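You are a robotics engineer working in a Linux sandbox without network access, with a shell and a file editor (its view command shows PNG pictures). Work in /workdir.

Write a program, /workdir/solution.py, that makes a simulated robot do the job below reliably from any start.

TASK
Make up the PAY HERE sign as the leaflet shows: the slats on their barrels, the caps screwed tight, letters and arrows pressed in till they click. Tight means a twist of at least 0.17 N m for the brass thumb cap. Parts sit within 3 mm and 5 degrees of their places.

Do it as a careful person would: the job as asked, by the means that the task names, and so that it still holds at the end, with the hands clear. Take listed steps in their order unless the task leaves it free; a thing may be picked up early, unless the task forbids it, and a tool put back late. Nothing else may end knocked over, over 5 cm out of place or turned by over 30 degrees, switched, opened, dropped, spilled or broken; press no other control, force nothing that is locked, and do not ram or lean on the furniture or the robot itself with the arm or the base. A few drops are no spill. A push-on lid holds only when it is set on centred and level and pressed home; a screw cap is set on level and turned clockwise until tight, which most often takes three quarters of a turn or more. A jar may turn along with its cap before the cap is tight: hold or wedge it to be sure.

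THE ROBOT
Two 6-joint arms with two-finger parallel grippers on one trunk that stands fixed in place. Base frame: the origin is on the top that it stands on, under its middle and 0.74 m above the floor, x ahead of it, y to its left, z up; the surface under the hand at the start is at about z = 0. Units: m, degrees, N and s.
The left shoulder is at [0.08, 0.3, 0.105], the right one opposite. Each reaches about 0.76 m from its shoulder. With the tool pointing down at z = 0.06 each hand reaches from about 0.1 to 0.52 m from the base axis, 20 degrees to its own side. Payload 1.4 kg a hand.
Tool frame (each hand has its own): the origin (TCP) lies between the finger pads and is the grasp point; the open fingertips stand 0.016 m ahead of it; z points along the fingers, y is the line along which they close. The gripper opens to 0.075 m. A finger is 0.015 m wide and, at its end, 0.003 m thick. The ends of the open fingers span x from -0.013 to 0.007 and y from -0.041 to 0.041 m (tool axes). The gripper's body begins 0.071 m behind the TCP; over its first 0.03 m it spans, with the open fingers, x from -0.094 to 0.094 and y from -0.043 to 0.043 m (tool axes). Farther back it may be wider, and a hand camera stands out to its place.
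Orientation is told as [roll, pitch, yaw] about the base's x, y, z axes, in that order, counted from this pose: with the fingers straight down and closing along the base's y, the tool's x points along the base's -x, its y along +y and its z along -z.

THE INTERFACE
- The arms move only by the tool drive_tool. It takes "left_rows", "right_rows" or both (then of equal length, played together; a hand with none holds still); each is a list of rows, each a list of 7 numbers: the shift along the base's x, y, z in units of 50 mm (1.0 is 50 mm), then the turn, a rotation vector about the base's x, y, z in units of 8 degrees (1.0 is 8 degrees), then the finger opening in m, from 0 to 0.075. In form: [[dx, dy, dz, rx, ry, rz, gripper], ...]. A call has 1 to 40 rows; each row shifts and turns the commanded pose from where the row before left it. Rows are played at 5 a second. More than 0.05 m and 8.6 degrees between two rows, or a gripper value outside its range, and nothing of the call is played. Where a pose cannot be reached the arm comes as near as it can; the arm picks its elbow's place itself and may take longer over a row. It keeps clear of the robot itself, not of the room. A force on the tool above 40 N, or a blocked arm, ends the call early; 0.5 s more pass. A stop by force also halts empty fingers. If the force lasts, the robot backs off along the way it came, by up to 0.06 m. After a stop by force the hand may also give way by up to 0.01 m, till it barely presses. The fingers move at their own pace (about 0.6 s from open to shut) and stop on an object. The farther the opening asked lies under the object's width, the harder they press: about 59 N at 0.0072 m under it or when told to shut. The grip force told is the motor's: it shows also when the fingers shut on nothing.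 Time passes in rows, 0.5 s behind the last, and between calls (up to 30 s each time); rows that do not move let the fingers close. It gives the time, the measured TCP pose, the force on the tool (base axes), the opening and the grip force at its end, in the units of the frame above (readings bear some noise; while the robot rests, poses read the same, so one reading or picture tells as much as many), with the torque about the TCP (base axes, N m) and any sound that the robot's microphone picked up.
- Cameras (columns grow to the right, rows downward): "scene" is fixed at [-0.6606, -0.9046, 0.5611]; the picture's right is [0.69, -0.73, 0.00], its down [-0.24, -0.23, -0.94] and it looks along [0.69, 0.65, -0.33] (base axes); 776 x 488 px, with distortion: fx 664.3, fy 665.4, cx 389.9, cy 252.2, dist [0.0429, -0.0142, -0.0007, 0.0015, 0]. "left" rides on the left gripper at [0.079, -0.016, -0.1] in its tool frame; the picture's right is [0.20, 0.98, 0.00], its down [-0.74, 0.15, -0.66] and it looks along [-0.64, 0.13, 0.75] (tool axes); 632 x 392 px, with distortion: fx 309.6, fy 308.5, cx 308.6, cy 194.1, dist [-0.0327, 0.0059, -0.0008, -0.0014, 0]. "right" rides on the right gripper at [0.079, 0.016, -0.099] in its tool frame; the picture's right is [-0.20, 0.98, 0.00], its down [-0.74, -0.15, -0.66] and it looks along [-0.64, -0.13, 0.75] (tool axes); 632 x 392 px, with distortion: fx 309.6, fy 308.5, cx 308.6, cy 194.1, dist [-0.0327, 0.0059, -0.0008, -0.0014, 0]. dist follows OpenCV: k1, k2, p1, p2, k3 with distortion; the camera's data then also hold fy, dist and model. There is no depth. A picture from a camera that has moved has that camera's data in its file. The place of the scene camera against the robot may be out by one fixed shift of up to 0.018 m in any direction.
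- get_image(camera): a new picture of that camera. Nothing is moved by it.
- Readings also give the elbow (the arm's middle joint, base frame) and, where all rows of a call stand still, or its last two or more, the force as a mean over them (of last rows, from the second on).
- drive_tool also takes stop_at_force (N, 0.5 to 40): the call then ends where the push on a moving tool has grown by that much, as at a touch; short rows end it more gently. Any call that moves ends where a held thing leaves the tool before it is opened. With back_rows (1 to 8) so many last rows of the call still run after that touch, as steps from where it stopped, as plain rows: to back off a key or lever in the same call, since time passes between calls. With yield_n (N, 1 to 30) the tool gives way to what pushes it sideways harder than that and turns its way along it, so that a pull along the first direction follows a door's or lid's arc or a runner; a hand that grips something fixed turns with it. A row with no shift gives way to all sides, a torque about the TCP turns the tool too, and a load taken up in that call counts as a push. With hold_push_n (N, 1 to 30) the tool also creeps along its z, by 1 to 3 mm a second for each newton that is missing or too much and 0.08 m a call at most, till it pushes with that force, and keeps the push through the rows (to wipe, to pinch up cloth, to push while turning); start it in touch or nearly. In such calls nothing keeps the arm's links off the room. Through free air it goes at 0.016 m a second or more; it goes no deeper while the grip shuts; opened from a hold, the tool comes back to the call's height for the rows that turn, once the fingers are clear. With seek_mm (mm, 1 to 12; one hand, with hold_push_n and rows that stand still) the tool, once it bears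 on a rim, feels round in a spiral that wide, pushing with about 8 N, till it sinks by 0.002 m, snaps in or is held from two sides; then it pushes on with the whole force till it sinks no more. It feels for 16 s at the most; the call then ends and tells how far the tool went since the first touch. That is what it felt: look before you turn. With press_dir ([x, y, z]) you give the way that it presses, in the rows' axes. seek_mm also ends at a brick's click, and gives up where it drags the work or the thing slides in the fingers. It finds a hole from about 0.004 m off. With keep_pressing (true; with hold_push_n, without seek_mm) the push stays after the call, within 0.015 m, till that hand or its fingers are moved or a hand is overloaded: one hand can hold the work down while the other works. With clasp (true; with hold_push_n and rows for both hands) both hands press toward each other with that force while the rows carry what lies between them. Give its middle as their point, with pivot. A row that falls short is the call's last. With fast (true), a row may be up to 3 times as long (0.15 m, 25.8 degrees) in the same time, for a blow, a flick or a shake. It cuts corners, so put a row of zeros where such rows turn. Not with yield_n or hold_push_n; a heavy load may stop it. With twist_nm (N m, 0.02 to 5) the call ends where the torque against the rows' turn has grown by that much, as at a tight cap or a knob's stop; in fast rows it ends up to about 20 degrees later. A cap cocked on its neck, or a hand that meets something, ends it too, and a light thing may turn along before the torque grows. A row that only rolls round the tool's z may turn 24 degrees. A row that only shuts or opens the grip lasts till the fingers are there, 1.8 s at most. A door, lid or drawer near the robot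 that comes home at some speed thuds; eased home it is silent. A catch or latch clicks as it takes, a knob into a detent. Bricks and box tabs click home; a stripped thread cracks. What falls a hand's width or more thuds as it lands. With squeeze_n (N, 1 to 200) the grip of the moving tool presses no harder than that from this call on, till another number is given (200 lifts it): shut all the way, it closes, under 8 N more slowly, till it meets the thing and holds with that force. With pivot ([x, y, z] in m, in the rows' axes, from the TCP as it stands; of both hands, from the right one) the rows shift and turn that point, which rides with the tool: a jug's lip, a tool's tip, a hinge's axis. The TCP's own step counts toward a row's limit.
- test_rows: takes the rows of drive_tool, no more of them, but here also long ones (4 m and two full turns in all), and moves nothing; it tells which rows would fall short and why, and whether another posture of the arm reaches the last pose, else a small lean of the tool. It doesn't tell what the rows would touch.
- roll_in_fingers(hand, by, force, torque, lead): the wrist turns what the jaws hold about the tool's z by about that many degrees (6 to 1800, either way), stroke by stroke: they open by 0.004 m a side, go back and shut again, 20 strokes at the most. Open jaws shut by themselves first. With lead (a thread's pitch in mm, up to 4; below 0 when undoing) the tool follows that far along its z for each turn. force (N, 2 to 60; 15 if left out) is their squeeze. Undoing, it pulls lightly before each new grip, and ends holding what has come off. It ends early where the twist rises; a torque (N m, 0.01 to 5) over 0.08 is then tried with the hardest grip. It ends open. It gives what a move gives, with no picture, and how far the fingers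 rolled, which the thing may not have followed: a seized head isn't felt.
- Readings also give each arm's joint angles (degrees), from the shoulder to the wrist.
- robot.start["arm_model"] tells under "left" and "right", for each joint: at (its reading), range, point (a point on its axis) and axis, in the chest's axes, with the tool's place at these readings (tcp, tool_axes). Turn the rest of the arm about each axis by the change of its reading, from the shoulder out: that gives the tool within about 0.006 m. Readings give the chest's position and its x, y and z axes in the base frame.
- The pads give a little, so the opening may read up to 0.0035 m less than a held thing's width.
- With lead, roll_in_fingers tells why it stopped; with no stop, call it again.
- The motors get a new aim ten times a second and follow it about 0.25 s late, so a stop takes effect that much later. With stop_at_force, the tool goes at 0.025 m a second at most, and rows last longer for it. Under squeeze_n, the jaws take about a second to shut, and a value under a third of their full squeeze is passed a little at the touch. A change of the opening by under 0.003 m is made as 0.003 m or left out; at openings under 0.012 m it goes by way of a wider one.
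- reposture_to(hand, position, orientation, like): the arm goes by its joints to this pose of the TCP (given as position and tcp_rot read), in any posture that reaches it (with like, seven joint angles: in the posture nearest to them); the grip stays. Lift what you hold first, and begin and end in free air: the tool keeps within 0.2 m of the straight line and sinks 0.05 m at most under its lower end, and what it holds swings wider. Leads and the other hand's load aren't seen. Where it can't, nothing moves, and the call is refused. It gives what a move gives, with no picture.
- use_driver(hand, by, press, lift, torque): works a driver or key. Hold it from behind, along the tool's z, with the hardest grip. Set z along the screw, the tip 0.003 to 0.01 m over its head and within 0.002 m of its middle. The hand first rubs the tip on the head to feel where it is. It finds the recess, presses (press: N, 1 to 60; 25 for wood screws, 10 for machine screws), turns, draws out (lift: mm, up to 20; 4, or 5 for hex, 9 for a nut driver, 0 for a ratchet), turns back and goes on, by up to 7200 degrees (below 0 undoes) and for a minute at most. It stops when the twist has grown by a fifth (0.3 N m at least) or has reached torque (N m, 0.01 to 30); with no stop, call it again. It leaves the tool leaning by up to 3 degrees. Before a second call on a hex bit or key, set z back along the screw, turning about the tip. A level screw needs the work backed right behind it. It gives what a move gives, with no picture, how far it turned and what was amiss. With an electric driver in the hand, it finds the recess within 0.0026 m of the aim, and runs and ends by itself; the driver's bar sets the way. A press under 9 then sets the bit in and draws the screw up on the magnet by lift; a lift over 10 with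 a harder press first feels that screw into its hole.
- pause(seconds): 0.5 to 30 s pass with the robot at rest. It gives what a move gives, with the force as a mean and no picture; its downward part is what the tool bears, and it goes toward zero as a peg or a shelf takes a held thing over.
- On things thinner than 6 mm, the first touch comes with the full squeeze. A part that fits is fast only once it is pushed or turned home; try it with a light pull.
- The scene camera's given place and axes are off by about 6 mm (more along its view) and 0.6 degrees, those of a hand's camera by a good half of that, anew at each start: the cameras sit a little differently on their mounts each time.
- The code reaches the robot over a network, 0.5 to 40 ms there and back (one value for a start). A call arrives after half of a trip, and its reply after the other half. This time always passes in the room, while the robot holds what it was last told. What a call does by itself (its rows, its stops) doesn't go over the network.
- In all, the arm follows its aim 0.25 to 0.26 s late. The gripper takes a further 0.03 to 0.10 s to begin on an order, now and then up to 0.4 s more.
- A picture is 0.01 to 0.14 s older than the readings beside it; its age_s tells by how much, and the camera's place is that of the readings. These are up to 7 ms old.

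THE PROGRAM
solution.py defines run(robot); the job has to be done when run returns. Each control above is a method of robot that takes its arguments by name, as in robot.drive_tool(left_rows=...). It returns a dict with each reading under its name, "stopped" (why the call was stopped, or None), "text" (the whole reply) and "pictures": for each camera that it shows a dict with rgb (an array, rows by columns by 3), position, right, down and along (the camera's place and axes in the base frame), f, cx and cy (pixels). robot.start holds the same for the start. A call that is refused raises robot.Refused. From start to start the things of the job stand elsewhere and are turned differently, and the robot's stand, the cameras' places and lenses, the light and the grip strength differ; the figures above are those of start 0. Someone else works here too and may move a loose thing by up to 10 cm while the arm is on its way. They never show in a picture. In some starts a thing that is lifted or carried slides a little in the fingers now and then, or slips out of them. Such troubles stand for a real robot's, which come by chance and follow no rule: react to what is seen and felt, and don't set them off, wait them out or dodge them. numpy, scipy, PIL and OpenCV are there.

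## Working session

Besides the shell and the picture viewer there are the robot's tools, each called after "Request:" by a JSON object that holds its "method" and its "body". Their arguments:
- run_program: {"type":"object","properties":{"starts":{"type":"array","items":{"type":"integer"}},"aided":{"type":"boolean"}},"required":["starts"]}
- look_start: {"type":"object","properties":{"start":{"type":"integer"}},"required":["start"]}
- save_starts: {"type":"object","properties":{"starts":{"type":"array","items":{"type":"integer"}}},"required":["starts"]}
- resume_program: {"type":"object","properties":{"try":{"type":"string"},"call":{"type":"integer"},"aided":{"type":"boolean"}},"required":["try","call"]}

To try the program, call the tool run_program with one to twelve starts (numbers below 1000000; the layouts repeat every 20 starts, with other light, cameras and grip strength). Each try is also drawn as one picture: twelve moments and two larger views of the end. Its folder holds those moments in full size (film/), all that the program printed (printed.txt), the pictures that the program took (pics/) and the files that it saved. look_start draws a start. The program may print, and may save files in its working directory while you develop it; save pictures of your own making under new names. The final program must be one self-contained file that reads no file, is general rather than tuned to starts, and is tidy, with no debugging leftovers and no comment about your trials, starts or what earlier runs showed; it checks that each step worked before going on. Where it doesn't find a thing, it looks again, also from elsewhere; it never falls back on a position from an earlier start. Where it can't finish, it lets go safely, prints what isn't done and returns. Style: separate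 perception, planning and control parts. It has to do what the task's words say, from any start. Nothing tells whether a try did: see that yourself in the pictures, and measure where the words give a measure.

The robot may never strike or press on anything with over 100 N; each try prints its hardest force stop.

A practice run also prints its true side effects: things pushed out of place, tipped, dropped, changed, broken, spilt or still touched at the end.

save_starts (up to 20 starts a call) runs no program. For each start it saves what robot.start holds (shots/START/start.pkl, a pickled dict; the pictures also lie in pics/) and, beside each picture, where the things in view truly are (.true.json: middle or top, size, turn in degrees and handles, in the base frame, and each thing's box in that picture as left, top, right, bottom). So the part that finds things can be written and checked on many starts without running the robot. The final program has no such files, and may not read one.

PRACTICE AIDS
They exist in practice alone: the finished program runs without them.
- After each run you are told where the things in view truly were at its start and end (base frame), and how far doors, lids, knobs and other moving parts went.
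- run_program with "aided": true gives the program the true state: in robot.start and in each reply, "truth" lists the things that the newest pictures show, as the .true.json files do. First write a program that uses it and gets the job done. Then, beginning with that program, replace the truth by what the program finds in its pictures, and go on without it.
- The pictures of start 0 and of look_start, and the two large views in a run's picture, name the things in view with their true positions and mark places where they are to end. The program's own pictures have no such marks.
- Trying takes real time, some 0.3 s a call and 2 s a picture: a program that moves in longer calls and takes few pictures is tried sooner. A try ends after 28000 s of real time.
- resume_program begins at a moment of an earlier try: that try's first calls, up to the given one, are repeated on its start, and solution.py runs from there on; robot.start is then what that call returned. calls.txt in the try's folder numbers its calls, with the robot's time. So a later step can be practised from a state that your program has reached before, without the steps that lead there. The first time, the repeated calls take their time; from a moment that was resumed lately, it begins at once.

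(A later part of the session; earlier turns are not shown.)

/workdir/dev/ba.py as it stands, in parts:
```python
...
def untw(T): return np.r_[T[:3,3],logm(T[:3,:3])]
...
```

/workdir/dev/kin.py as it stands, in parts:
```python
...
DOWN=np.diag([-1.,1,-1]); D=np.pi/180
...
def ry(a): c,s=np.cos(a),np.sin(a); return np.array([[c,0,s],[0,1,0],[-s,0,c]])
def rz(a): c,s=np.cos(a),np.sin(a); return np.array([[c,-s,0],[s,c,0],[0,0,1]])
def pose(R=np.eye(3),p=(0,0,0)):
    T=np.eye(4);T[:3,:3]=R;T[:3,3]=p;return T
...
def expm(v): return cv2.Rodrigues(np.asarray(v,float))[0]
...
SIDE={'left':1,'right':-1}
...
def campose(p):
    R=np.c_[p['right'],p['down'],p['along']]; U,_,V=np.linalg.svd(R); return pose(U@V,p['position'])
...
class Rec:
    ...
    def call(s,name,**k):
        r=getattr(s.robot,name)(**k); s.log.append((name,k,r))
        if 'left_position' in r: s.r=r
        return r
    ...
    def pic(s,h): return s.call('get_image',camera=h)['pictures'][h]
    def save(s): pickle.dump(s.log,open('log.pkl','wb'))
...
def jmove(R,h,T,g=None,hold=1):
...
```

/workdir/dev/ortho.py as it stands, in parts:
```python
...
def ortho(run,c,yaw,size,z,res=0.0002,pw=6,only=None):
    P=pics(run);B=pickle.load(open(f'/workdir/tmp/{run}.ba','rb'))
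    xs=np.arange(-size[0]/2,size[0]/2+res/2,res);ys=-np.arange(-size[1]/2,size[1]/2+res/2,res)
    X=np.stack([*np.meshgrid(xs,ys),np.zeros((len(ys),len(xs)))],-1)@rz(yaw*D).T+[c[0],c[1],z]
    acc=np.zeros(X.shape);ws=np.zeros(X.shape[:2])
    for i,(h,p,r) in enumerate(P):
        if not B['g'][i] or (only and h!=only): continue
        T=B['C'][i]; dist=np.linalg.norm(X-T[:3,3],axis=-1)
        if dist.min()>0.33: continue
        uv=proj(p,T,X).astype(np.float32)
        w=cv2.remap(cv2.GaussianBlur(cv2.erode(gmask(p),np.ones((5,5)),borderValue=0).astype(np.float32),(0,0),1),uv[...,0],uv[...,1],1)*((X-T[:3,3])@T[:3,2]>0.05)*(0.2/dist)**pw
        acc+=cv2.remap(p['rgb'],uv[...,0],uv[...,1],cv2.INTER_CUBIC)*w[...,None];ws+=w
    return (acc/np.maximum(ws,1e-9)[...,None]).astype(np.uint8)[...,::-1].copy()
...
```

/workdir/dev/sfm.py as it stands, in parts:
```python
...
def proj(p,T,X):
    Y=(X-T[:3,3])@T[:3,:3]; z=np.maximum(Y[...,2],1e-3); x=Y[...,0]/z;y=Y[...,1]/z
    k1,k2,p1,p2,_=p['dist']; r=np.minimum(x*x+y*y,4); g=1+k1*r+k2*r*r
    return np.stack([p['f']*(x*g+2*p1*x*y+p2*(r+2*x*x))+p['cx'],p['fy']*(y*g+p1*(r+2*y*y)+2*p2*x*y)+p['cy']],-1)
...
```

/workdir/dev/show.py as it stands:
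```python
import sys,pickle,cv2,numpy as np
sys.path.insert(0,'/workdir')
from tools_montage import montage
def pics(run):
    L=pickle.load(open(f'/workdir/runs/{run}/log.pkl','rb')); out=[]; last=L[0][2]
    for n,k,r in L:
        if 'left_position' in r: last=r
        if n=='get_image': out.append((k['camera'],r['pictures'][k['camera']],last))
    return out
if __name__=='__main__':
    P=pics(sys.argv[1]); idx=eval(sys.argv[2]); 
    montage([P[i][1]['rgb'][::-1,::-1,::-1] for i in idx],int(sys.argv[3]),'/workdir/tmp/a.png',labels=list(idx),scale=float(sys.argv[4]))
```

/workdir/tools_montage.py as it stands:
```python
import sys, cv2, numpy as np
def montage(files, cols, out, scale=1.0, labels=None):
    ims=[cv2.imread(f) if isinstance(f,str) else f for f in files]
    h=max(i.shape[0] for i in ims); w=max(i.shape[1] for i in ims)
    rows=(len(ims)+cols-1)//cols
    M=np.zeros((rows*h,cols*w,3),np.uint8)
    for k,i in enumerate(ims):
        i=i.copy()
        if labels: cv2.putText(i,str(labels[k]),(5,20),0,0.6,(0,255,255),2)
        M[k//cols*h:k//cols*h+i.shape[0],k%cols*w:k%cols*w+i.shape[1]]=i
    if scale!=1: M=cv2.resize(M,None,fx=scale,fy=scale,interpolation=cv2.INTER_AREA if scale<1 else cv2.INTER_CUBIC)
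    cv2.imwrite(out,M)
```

View /workdir/tmp/a.png

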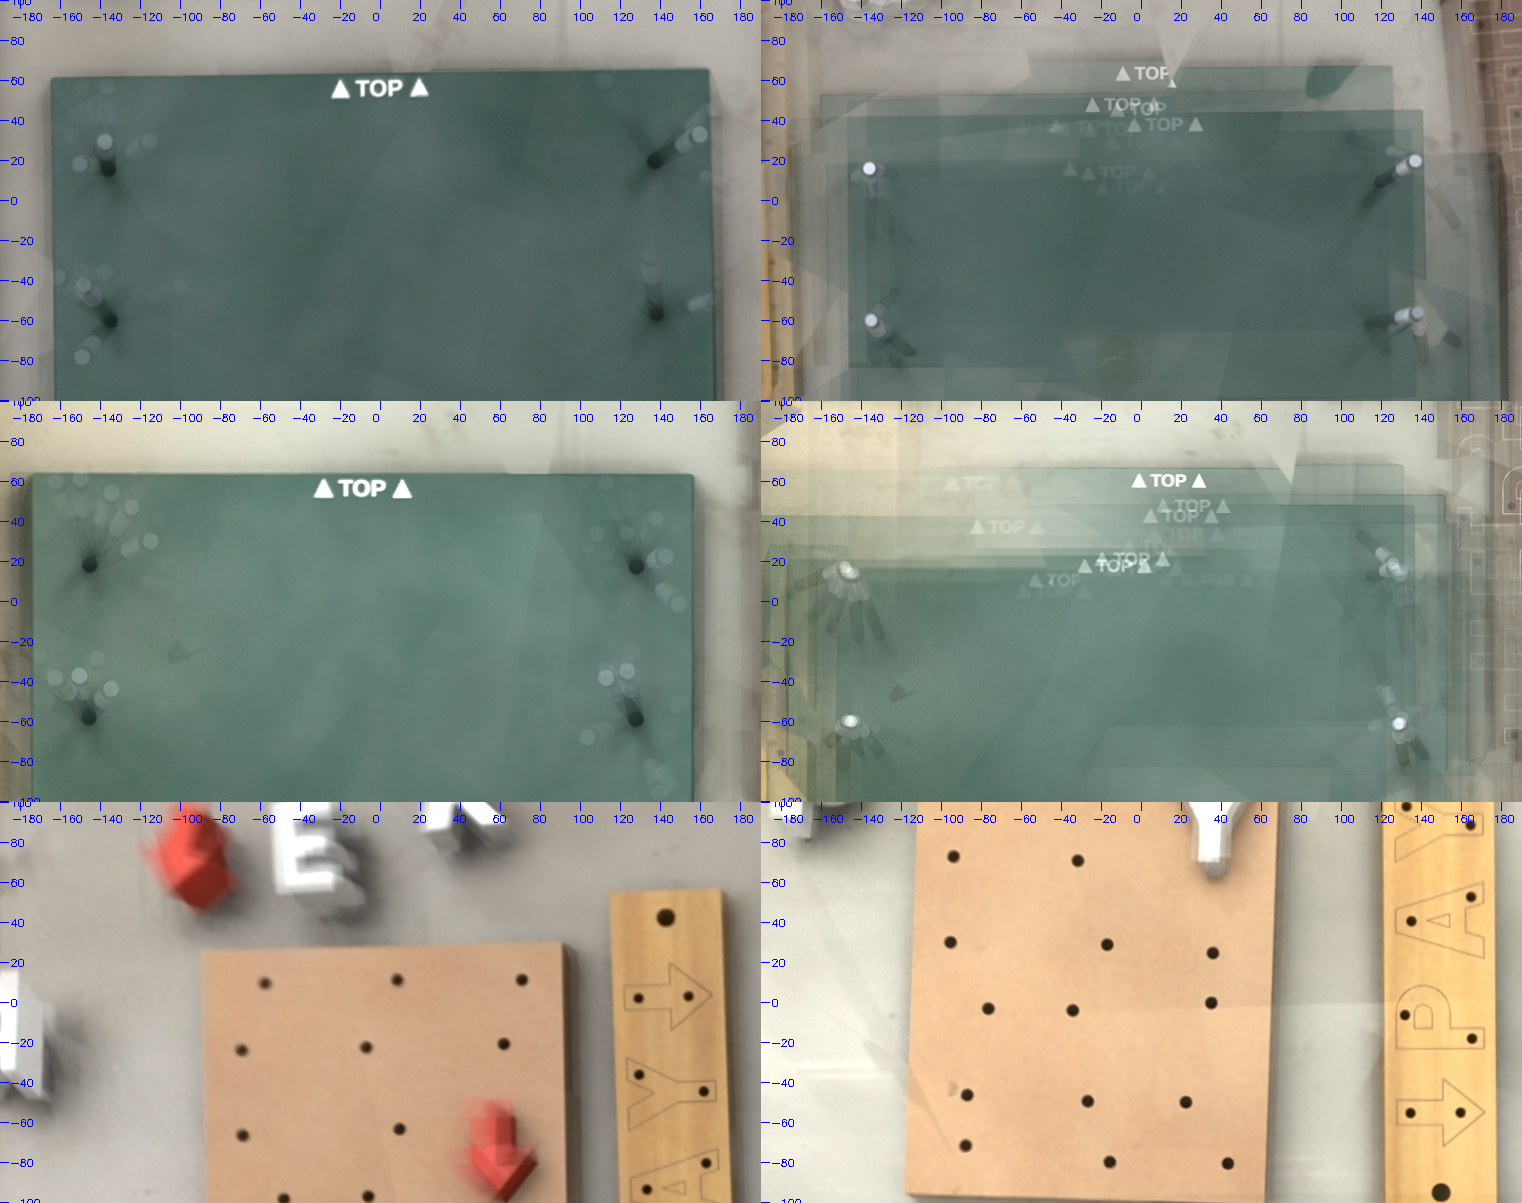

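View /workdir/tmp/b.png

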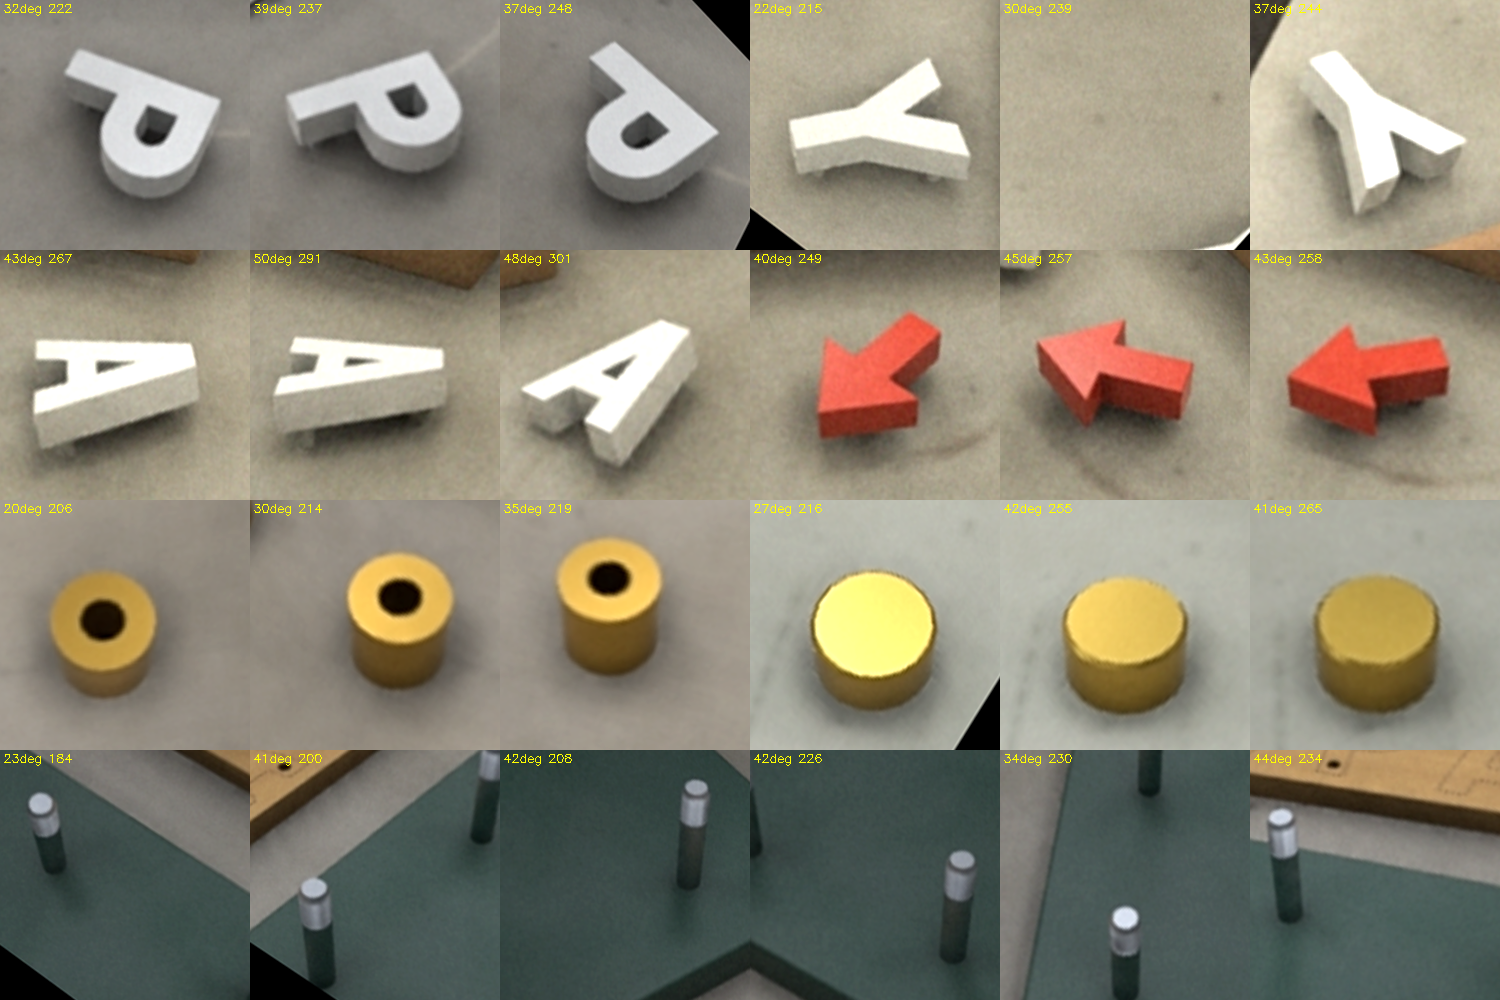

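```bash
cd /workdir
cat > solution.py <<'E'
import sys; sys.path.insert(0,'/workdir/dev')
from kin import *
def run(robot):
    R=Rec(robot)
    for h in SIDE: R.pic(h)
    R.call('pause',seconds=2)
    for h in SIDE: R.pic(h)
    jmove(R,'right',pose(rz(75*D)@ry(-35*D)@DOWN,(0.23,-0.13,0.15)),0.075)
    for yaw,g in ((0,0.075),(0,0.03),(-20,0.0),(-60,0.075),(-110,0.075),(-110,0.03),(-110,0.0),(-150,0.03),(50,0.03)):
        T=pose(rz(yaw*D)@DOWN,(0.27,0.06,0.085))
        jmove(R,'left',T,g); R.call('pause',seconds=1); R.pic('right'); R.pic('left')
    R.save()
E
```

```text
(no output)
```

Request:
{"method": "run_program", "body": {"starts": [8]}}

```text
start 8: the program ran to its end; ended at 39 s after 42 calls; force stops 0; side effects: none; picture: runs/006_start8/film.png
truly, at the start (base frame, m): brass barrel middle [0.28, -0.354, 0.01], turned -130.0 degrees; brass barrel middle [0.228, -0.339, 0.01], turned 135.0 degrees; brass barrel middle [0.153, -0.095, 0.01], turned 143.0 degrees; oak slat middle [0.38, 0.176, 0.006], turned 0.0 degrees; walnut slat middle [0.355, -0.271, 0.006], turned 3.0 degrees; brass thumb cap middle [0.155, -0.153, 0.007], turned -119.0 degrees; brass thumb cap middle [0.31, -0.564, 0.007], turned 104.0 degrees; brass thumb cap middle [0.361, -0.415, 0.007], turned -18.0 degrees; brass thumb cap middle [0.494, -0.069, 0.007], turned 83.0 degrees; red arrow middle [0.124, 0.029, 0.01], turned -153.0 degrees; p-shaped letter middle [0.448, 0.483, 0.01], turned -95.0 degrees; a-shaped letter middle [0.534, 0.284, 0.009], turned 95.0 degrees; y-shaped letter middle [0.425, 0.287, 0.014], turned -92.0 degrees; red arrow middle [0.136, 0.362, 0.01], turned -178.0 degrees; h-shaped letter middle [0.491, 0.034, 0.01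], turned 34.0 degrees; e-shaped letter middle [0.536, 0.433, 0.01], turned 135.0 degrees
truly, at the end (base frame, m): brass barrel middle [0.28, -0.354, 0.01], turned -130.0 degrees; brass barrel middle [0.228, -0.339, 0.01], turned 135.0 degrees; brass barrel middle [0.153, -0.095, 0.01], turned 143.0 degrees; oak slat middle [0.38, 0.176, 0.006], turned 0.0 degrees; walnut slat middle [0.355, -0.271, 0.006], turned 3.0 degrees; brass thumb cap middle [0.155, -0.153, 0.007], turned -119.0 degrees; brass thumb cap middle [0.31, -0.564, 0.007], turned 104.0 degrees; brass thumb cap middle [0.361, -0.415, 0.007], turned -18.0 degrees; brass thumb cap middle [0.494, -0.069, 0.007], turned 83.0 degrees; red arrow middle [0.124, 0.029, 0.01], turned -153.0 degrees; p-shaped letter middle [0.448, 0.483, 0.01], turned -95.0 degrees; a-shaped letter middle [0.534, 0.284, 0.009], turned 95.0 degrees; y-shaped letter middle [0.425, 0.287, 0.014], turned -92.0 degrees; red arrow middle [0.136, 0.362, 0.01], turned -178.0 degrees; h-shaped letter middle [0.491, 0.034, 0.01], turned 34.0 degrees; e-shaped letter middle [0.536, 0.433, 0.01], turned 135.0 degrees
```

```bash
cd /workdir/dev; python3 - <<'E'
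from sfm import *
from show import montage
np.set_printoptions(precision=5)
P=pics('006_start8')
for h in SIDE:
    M=np.array([inv(tcp(r,h))@campose(p) for a,p,r in P[2:] if a==h])
    print(h,M[:,:3,3].mean(0)*1000,M[:,:3,3].std(0)*1000, Rot.from_matrix(M[:,:3,:3]).mean().as_matrix().T)
    print([r[h+'_width'] for a,p,r in P[2:] if a==h])
montage([np.clip(255*(p['rgb'][::-1,::-1,::-1]/255.)**0.6,0,255).astype(np.uint8)[:,120:520] for h,p,r in P[4::2]],3,'../tmp/a.png',scale=1.3)
E
```

```text
left [ 79.11043 -16.73211 -98.83426] [0.53611 0.29341 0.11327] [[ 0.20305  0.97917  0.00045]
 [-0.7381   0.15337 -0.65703]
 [-0.64341  0.13307  0.75387]]
[0.075, 0.075, 0.0295, 0.0, 0.0747, 0.0747, 0.0298, 0.0, 0.0301, 0.0301]
right [ 79.633    17.05103 -99.30287] [0.07097 0.30658 0.12823] [[-0.20239  0.9793   0.00207]
 [-0.73897 -0.15133 -0.65652]
 [-0.64262 -0.1344   0.75431]]
[0.075, 0.075, 0.075, 0.075, 0.075, 0.075, 0.075, 0.075, 0.075, 0.075]
```

View /workdir/tmp/a.png

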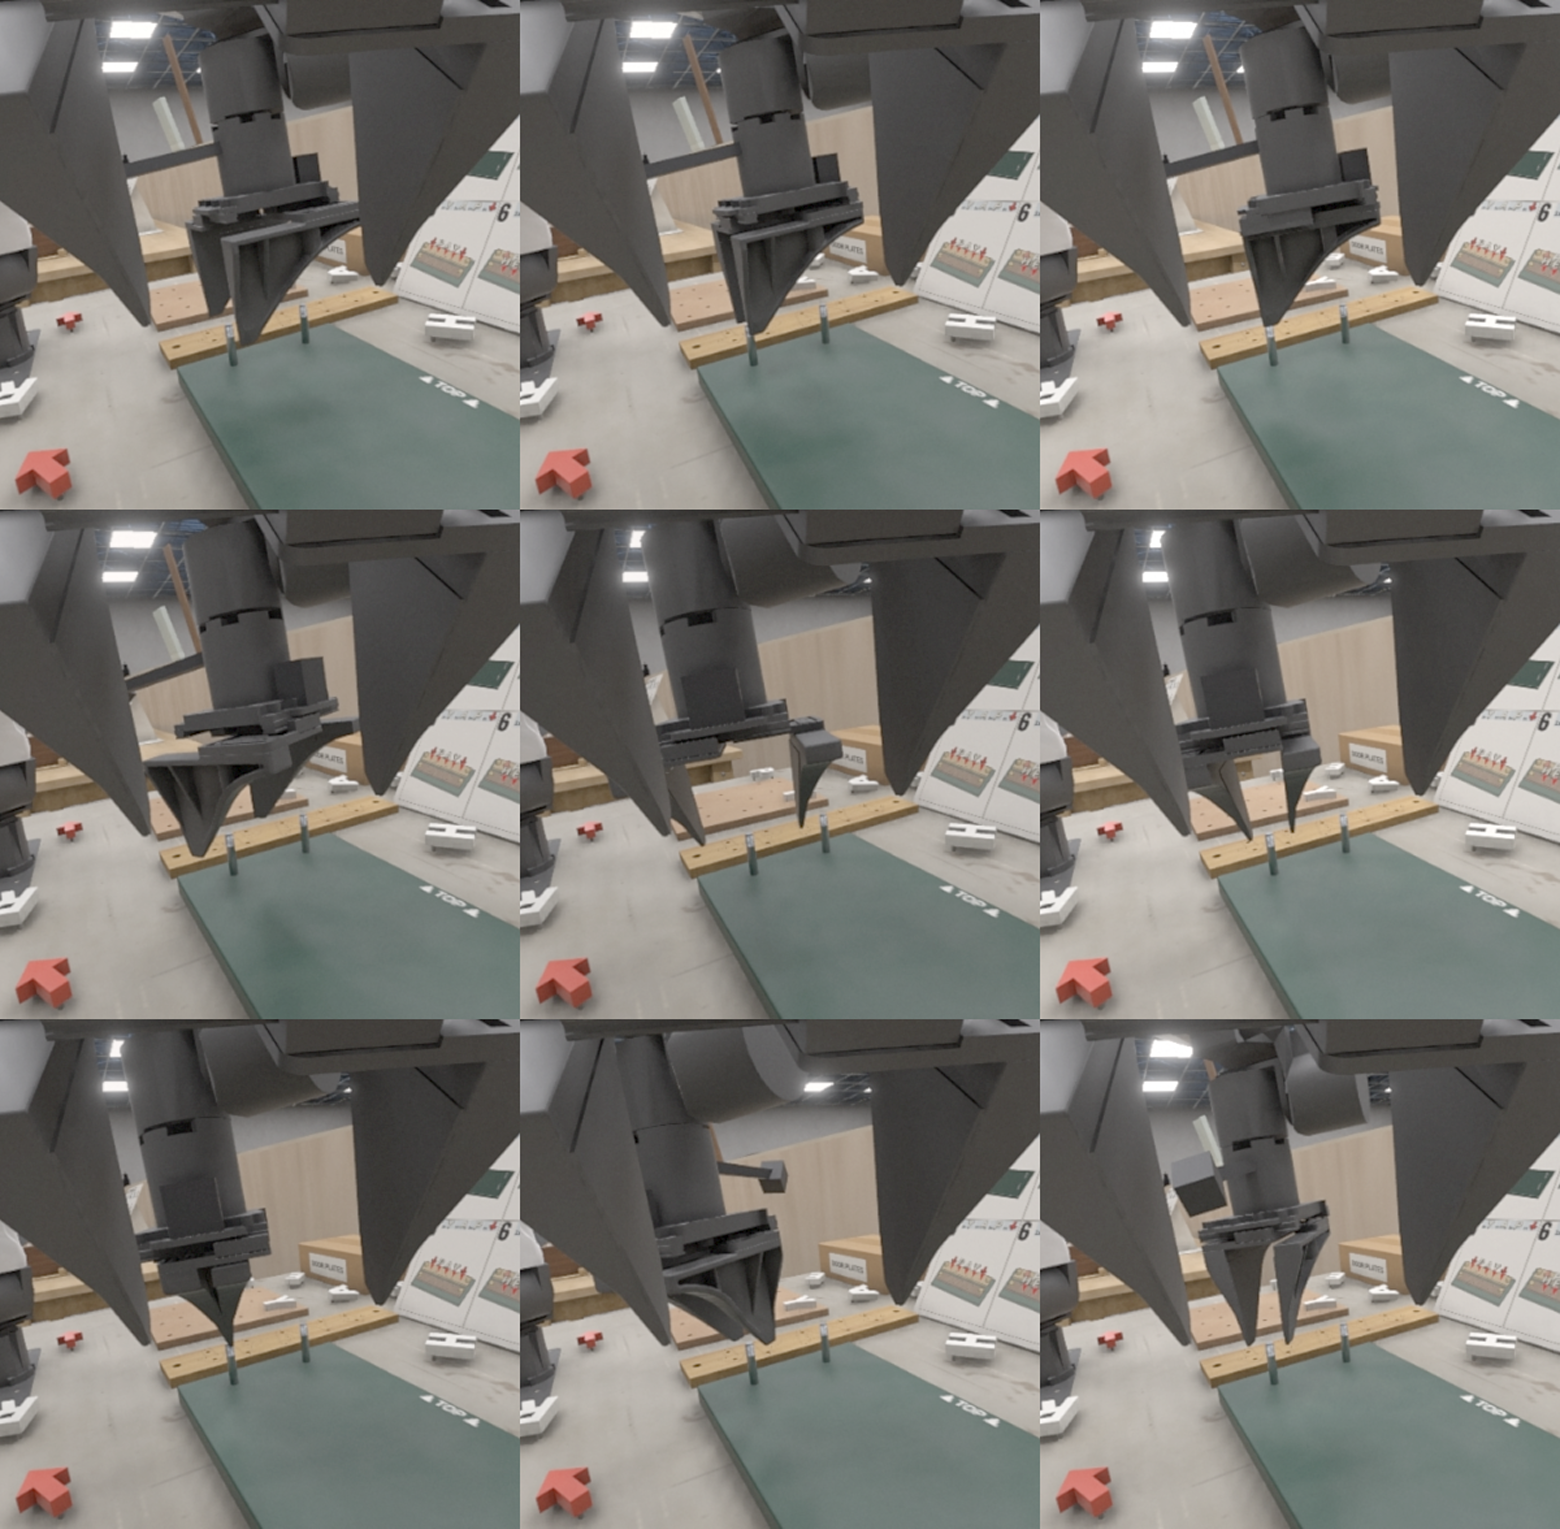

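```bash
cd /workdir/dev; python3 - <<'E'
from ba import *
from show import montage
np.set_printoptions(precision=3)
Ms={h:[] for h in SIDE}
for run in ('005_start12','005_start3','005_start8','005_start9'):
    P=pics(run);B=pickle.load(open(f'/workdir/tmp/{run}.ba','rb'))
    for h in SIDE:
        Ms[h]+=[inv(tcp(r,h))@campose(p) for a,p,r in P if a==h]
        k=[i for i in range(len(P)) if B['g'][i] and P[i][0]==h]
        d=np.array([untw(inv(campose(P[i][1]))@tcp(P[i][2],h)@B['M'][h]) for i in k]); r=B['res'][k]
        dq=np.array([ik(h,tcp(P[i][2],h))-B['Q'][i] for i in k])
        print(run,h,'slope',(d*r).sum(0)/(d*d).sum(0),'dq std',dq.std(0)/D)
np.set_printoptions(precision=5)
for h in SIDE:
    M=np.array(Ms[h]);print(h,M[:,:3,3].mean(0),Rot.from_matrix(M[:,:3,:3]).mean().as_matrix().T)
P=pics('005_start12')
ims=[np.clip(255*(P[i][1]['rgb'][100:,:,::-1]/255.)**0.6,0,255).astype(np.uint8) for i in (21,22)]+[np.clip(255*(pics('006_start8')[5][1]['rgb'][100:,:,::-1]/255.)**0.6,0,255).astype(np.uint8)]
print([P[i][2]['left_width'] for i in (21,22)])
im=cv2.resize(np.vstack(ims),None,fx=2,fy=2,interpolation=cv2.INTER_CUBIC)
for x in range(0,632,50): cv2.putText(im,str(x),(2*x,10),0,0.4,(0,0,255)); im[:6,2*x]=(0,0,255)
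for k in range(3):
  for y in range(100,392,50): cv2.putText(im,str(y),(8,2*(y-100+292*k)+10),0,0.4,(0,0,255)); im[2*(y-100+292*k),:8]=(0,0,255)
cv2.imwrite('../tmp/a.png',im)
E
```

```text
005_start12 left slope [ 0.086  0.168 -0.214  1.559  1.497  1.905] dq std [0.094 0.095 0.104 0.073 0.07  0.099]
005_start12 right slope [ 2.406  0.41  -1.392  0.541  0.034  0.694] dq std [0.066 0.051 0.086 0.049 0.045 0.071]
005_start3 left slope [-0.217 -0.231  0.988  1.207  0.908  0.795] dq std [0.067 0.058 0.06  0.06  0.04  0.063]
005_start3 right slope [-0.269 -0.     0.812  1.797  1.888  1.866] dq std [0.067 0.071 0.067 0.054 0.068 0.065]
005_start8 left slope [-0.485  1.198  0.333 -0.534 -0.753 -0.945] dq std [0.091 0.073 0.091 0.045 0.051 0.09 ]
005_start8 right slope [-0.066  0.605  0.532 -0.412 -0.26  -0.514] dq std [0.081 0.045 0.067 0.056 0.051 0.097]
005_start9 left slope [ 0.292 -0.117 -0.335  0.971  2.743  0.831] dq std [0.105 0.08  0.077 0.04  0.044 0.102]
005_start9 right slope [-0.596  1.159  2.996  0.219  0.865 -0.686] dq std [0.079 0.088 0.073 0.036 0.045 0.091]
left [ 0.07903 -0.01638 -0.09893] [[ 0.20319  0.97914 -0.00005]
 [-0.73868  0.15326 -0.6564 ]
 [-0.6427   0.13341  0.75441]]
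right [ 0.07903  0.01638 -0.099  ] [[-0.20277  0.97923  0.00011]
 [-0.73871 -0.15289 -0.65645]
 [-0.6428  -0.13319  0.75437]]
[0.03, 0.0]
```

View /workdir/tmp/a.png

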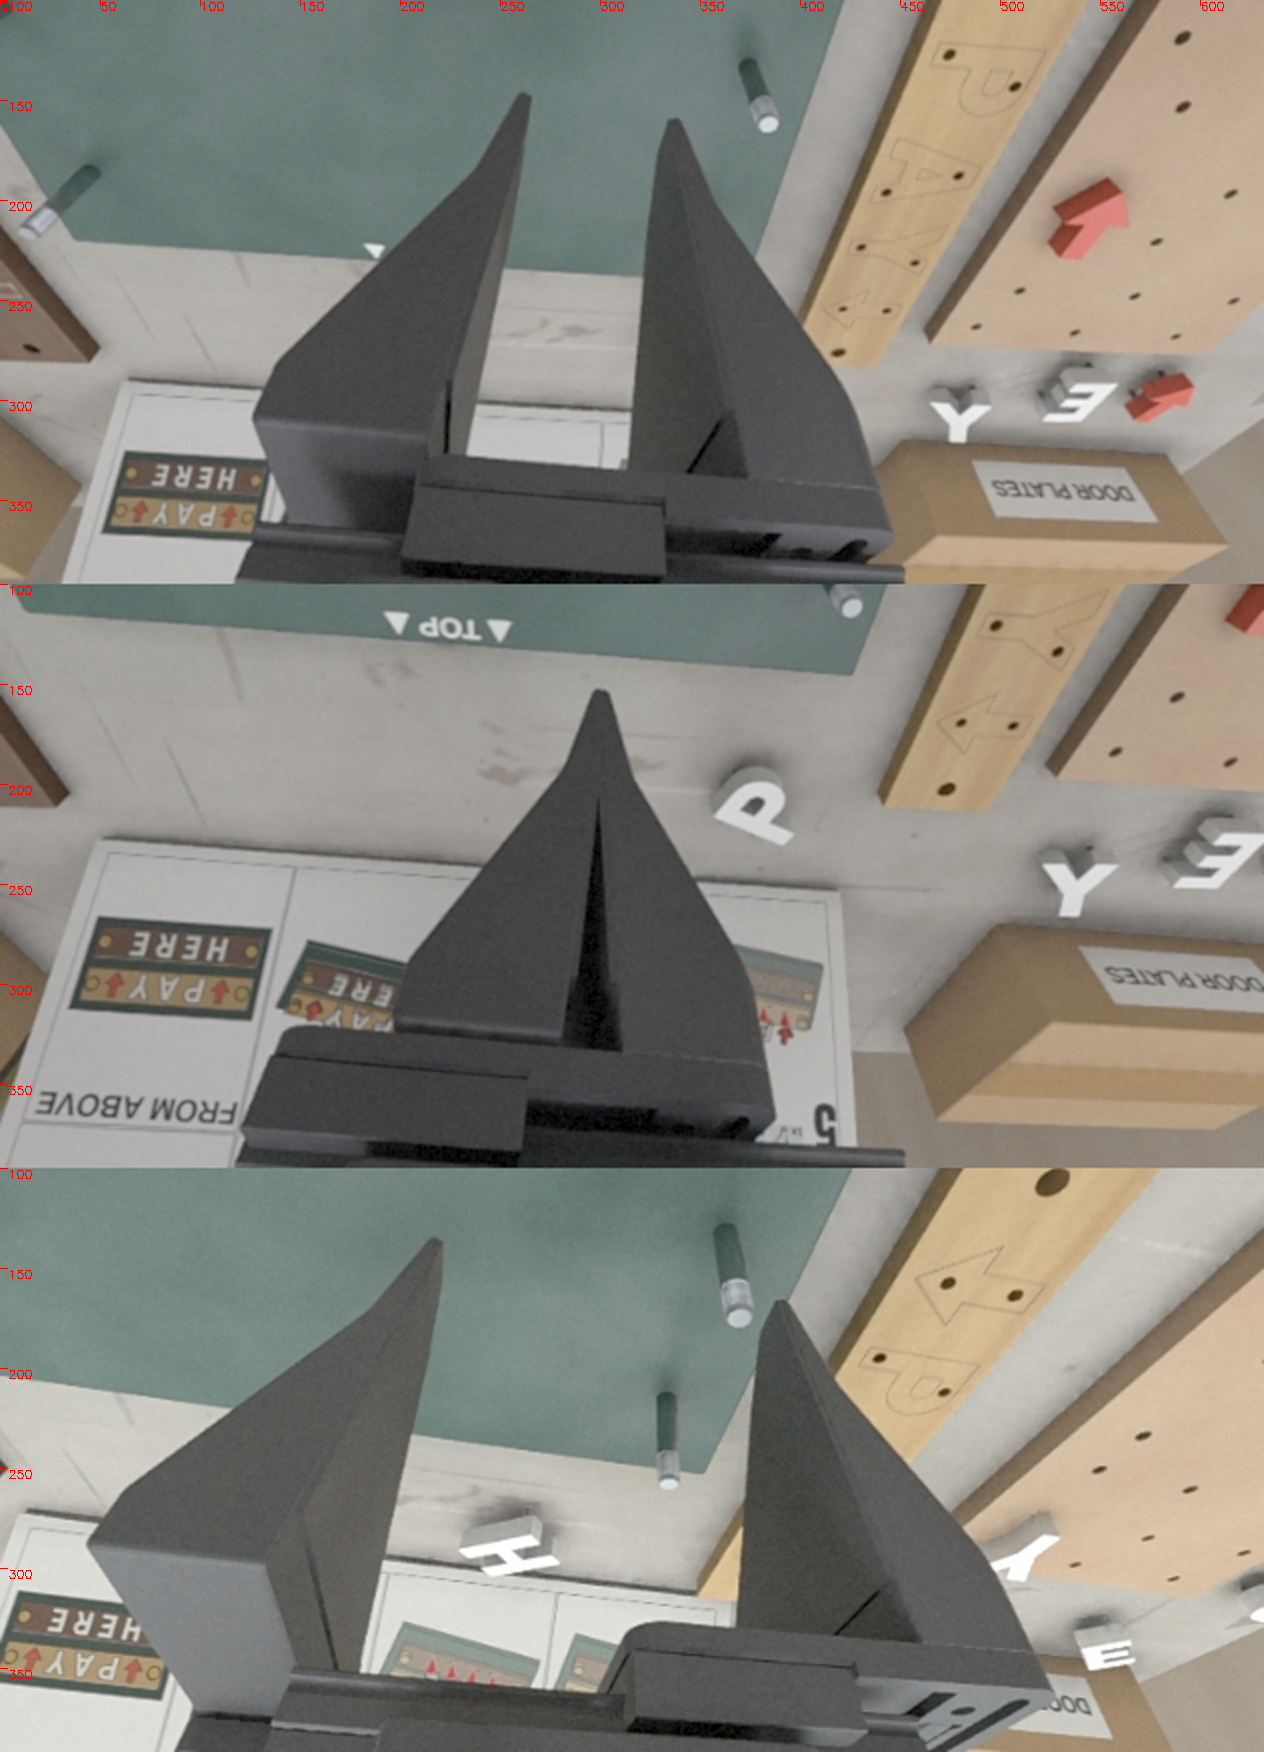

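```bash
cd /workdir/dev; python3 - <<'E'
from sfm import *
np.set_printoptions(precision=1)
p=pics('005_start12')[21][1]
M=pose(np.array([[0.2030,0.9792,0],[-0.7387,0.1531,-0.6564],[-0.6427,0.1333,0.7544]]).T,(0.079,-0.0164,-0.099))
M12=M@pose(expm(np.array([-.27,.47,-.31])*D),(0.0030,-0.0005,0));M8=M@pose(np.eye(3),(0.001,0,-0.0007))
def tri(obs):
    def f(X): return np.concatenate([proj(p,Mm,np.array([X[0],s*(X[1]+w/2),X[2]]))-uv for Mm,s,w,uv in obs])
    r=least_squares(f,[0,0,0.]);return r.x*1000,r.fun
print('tip',tri([(M12,-1,.03,(262,146.5)),(M12,1,.03,(337,159)),(M8,-1,.075,(218,135)),(M8,1,.075,(390,166))]))
print('kink',tri([(M12,-1,.03,(238,186)),(M12,1,.03,(357,204)),(M12,-1,0,(281,195)),(M12,1,0,(317,200)),(M8,-1,.075,(184,171)),(M8,1,.075,(418,209))]))
print('knee-',tri([(M12,-1,.03,(139,281)),(M12,-1,0,(203,289)),(M8,-1,.075,(63,261))]))
print('knee+',tri([(M12,1,.03,(423,297)),(M12,1,0,(371,290)),(M8,1,.075,(492,291))]))
print('base-',tri([(M12,-1,.03,(127,308)),(M12,-1,0,(197,317)),(M8,-1,.075,(45,288))]))
print('base+',tri([(M12,1,.03,(446,366)),(M12,1,0,(388,365)),(M8,1,.075,(527,362))]))
print('frontinner-',tri([(M12,-1,.03,(213,317)),(M12,-1,0,(281,324)),(M8,-1,.075,(133,297))]))
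print('back',tri([(M12,1,.03,(328,180)),(M8,1,.075,(380,184)),(M8,-1,.075,(220,157))]))
print('rack',tri([(M12,1,.03,(211,328)),(M12,1,0,(143,321)),(M8,1,.075,(317,329))]))
E
```

```text
tip (array([ 2.4,  2.7, 20.4]), array([ 0.2, -1.8,  1.1, -0.6,  0.7,  1.9, -0.2,  0.7]))
kink (array([  4.1,   7.5, -11.3]), array([ 1.9, -0.9,  0.5, -0.1, -0.5, -3.5,  2.8, -2.2,  1.8,  4.8,  0.4,  3. ]))
knee- (array([  5.1,  25.4, -54.3]), array([ 2.8, -2.5, -0.9, -3.3, -1.9,  5.6]))
knee+ (array([  4.4,  22.8, -48.2]), array([-3.4, -4.4,  2.4, -2.7,  1. ,  7.4]))
base- (array([  5.4,  25.1, -62. ]), array([ 3.4, -2. , -1.4, -3.9, -2.1,  5.6]))
base+ (array([  3.7,  24.1, -68.7]), array([-2.6, -1.3,  1.7, -4.1,  0.9,  5.8]))
frontinner- (array([  7.3,   4.9, -62.8]), array([ 3.7, -2.6, -1.6, -3.2, -2.2,  5.5]))
back (array([-8.6,  1.4, 19.4]), array([ 1.5, -2.6, -0.3,  1. ,  0.6,  1.8]))
rack (array([  6.5, -35.8, -65.3]), array([-0.3, -2.1,  0.4, -2.1, -0.1,  4.4]))
```

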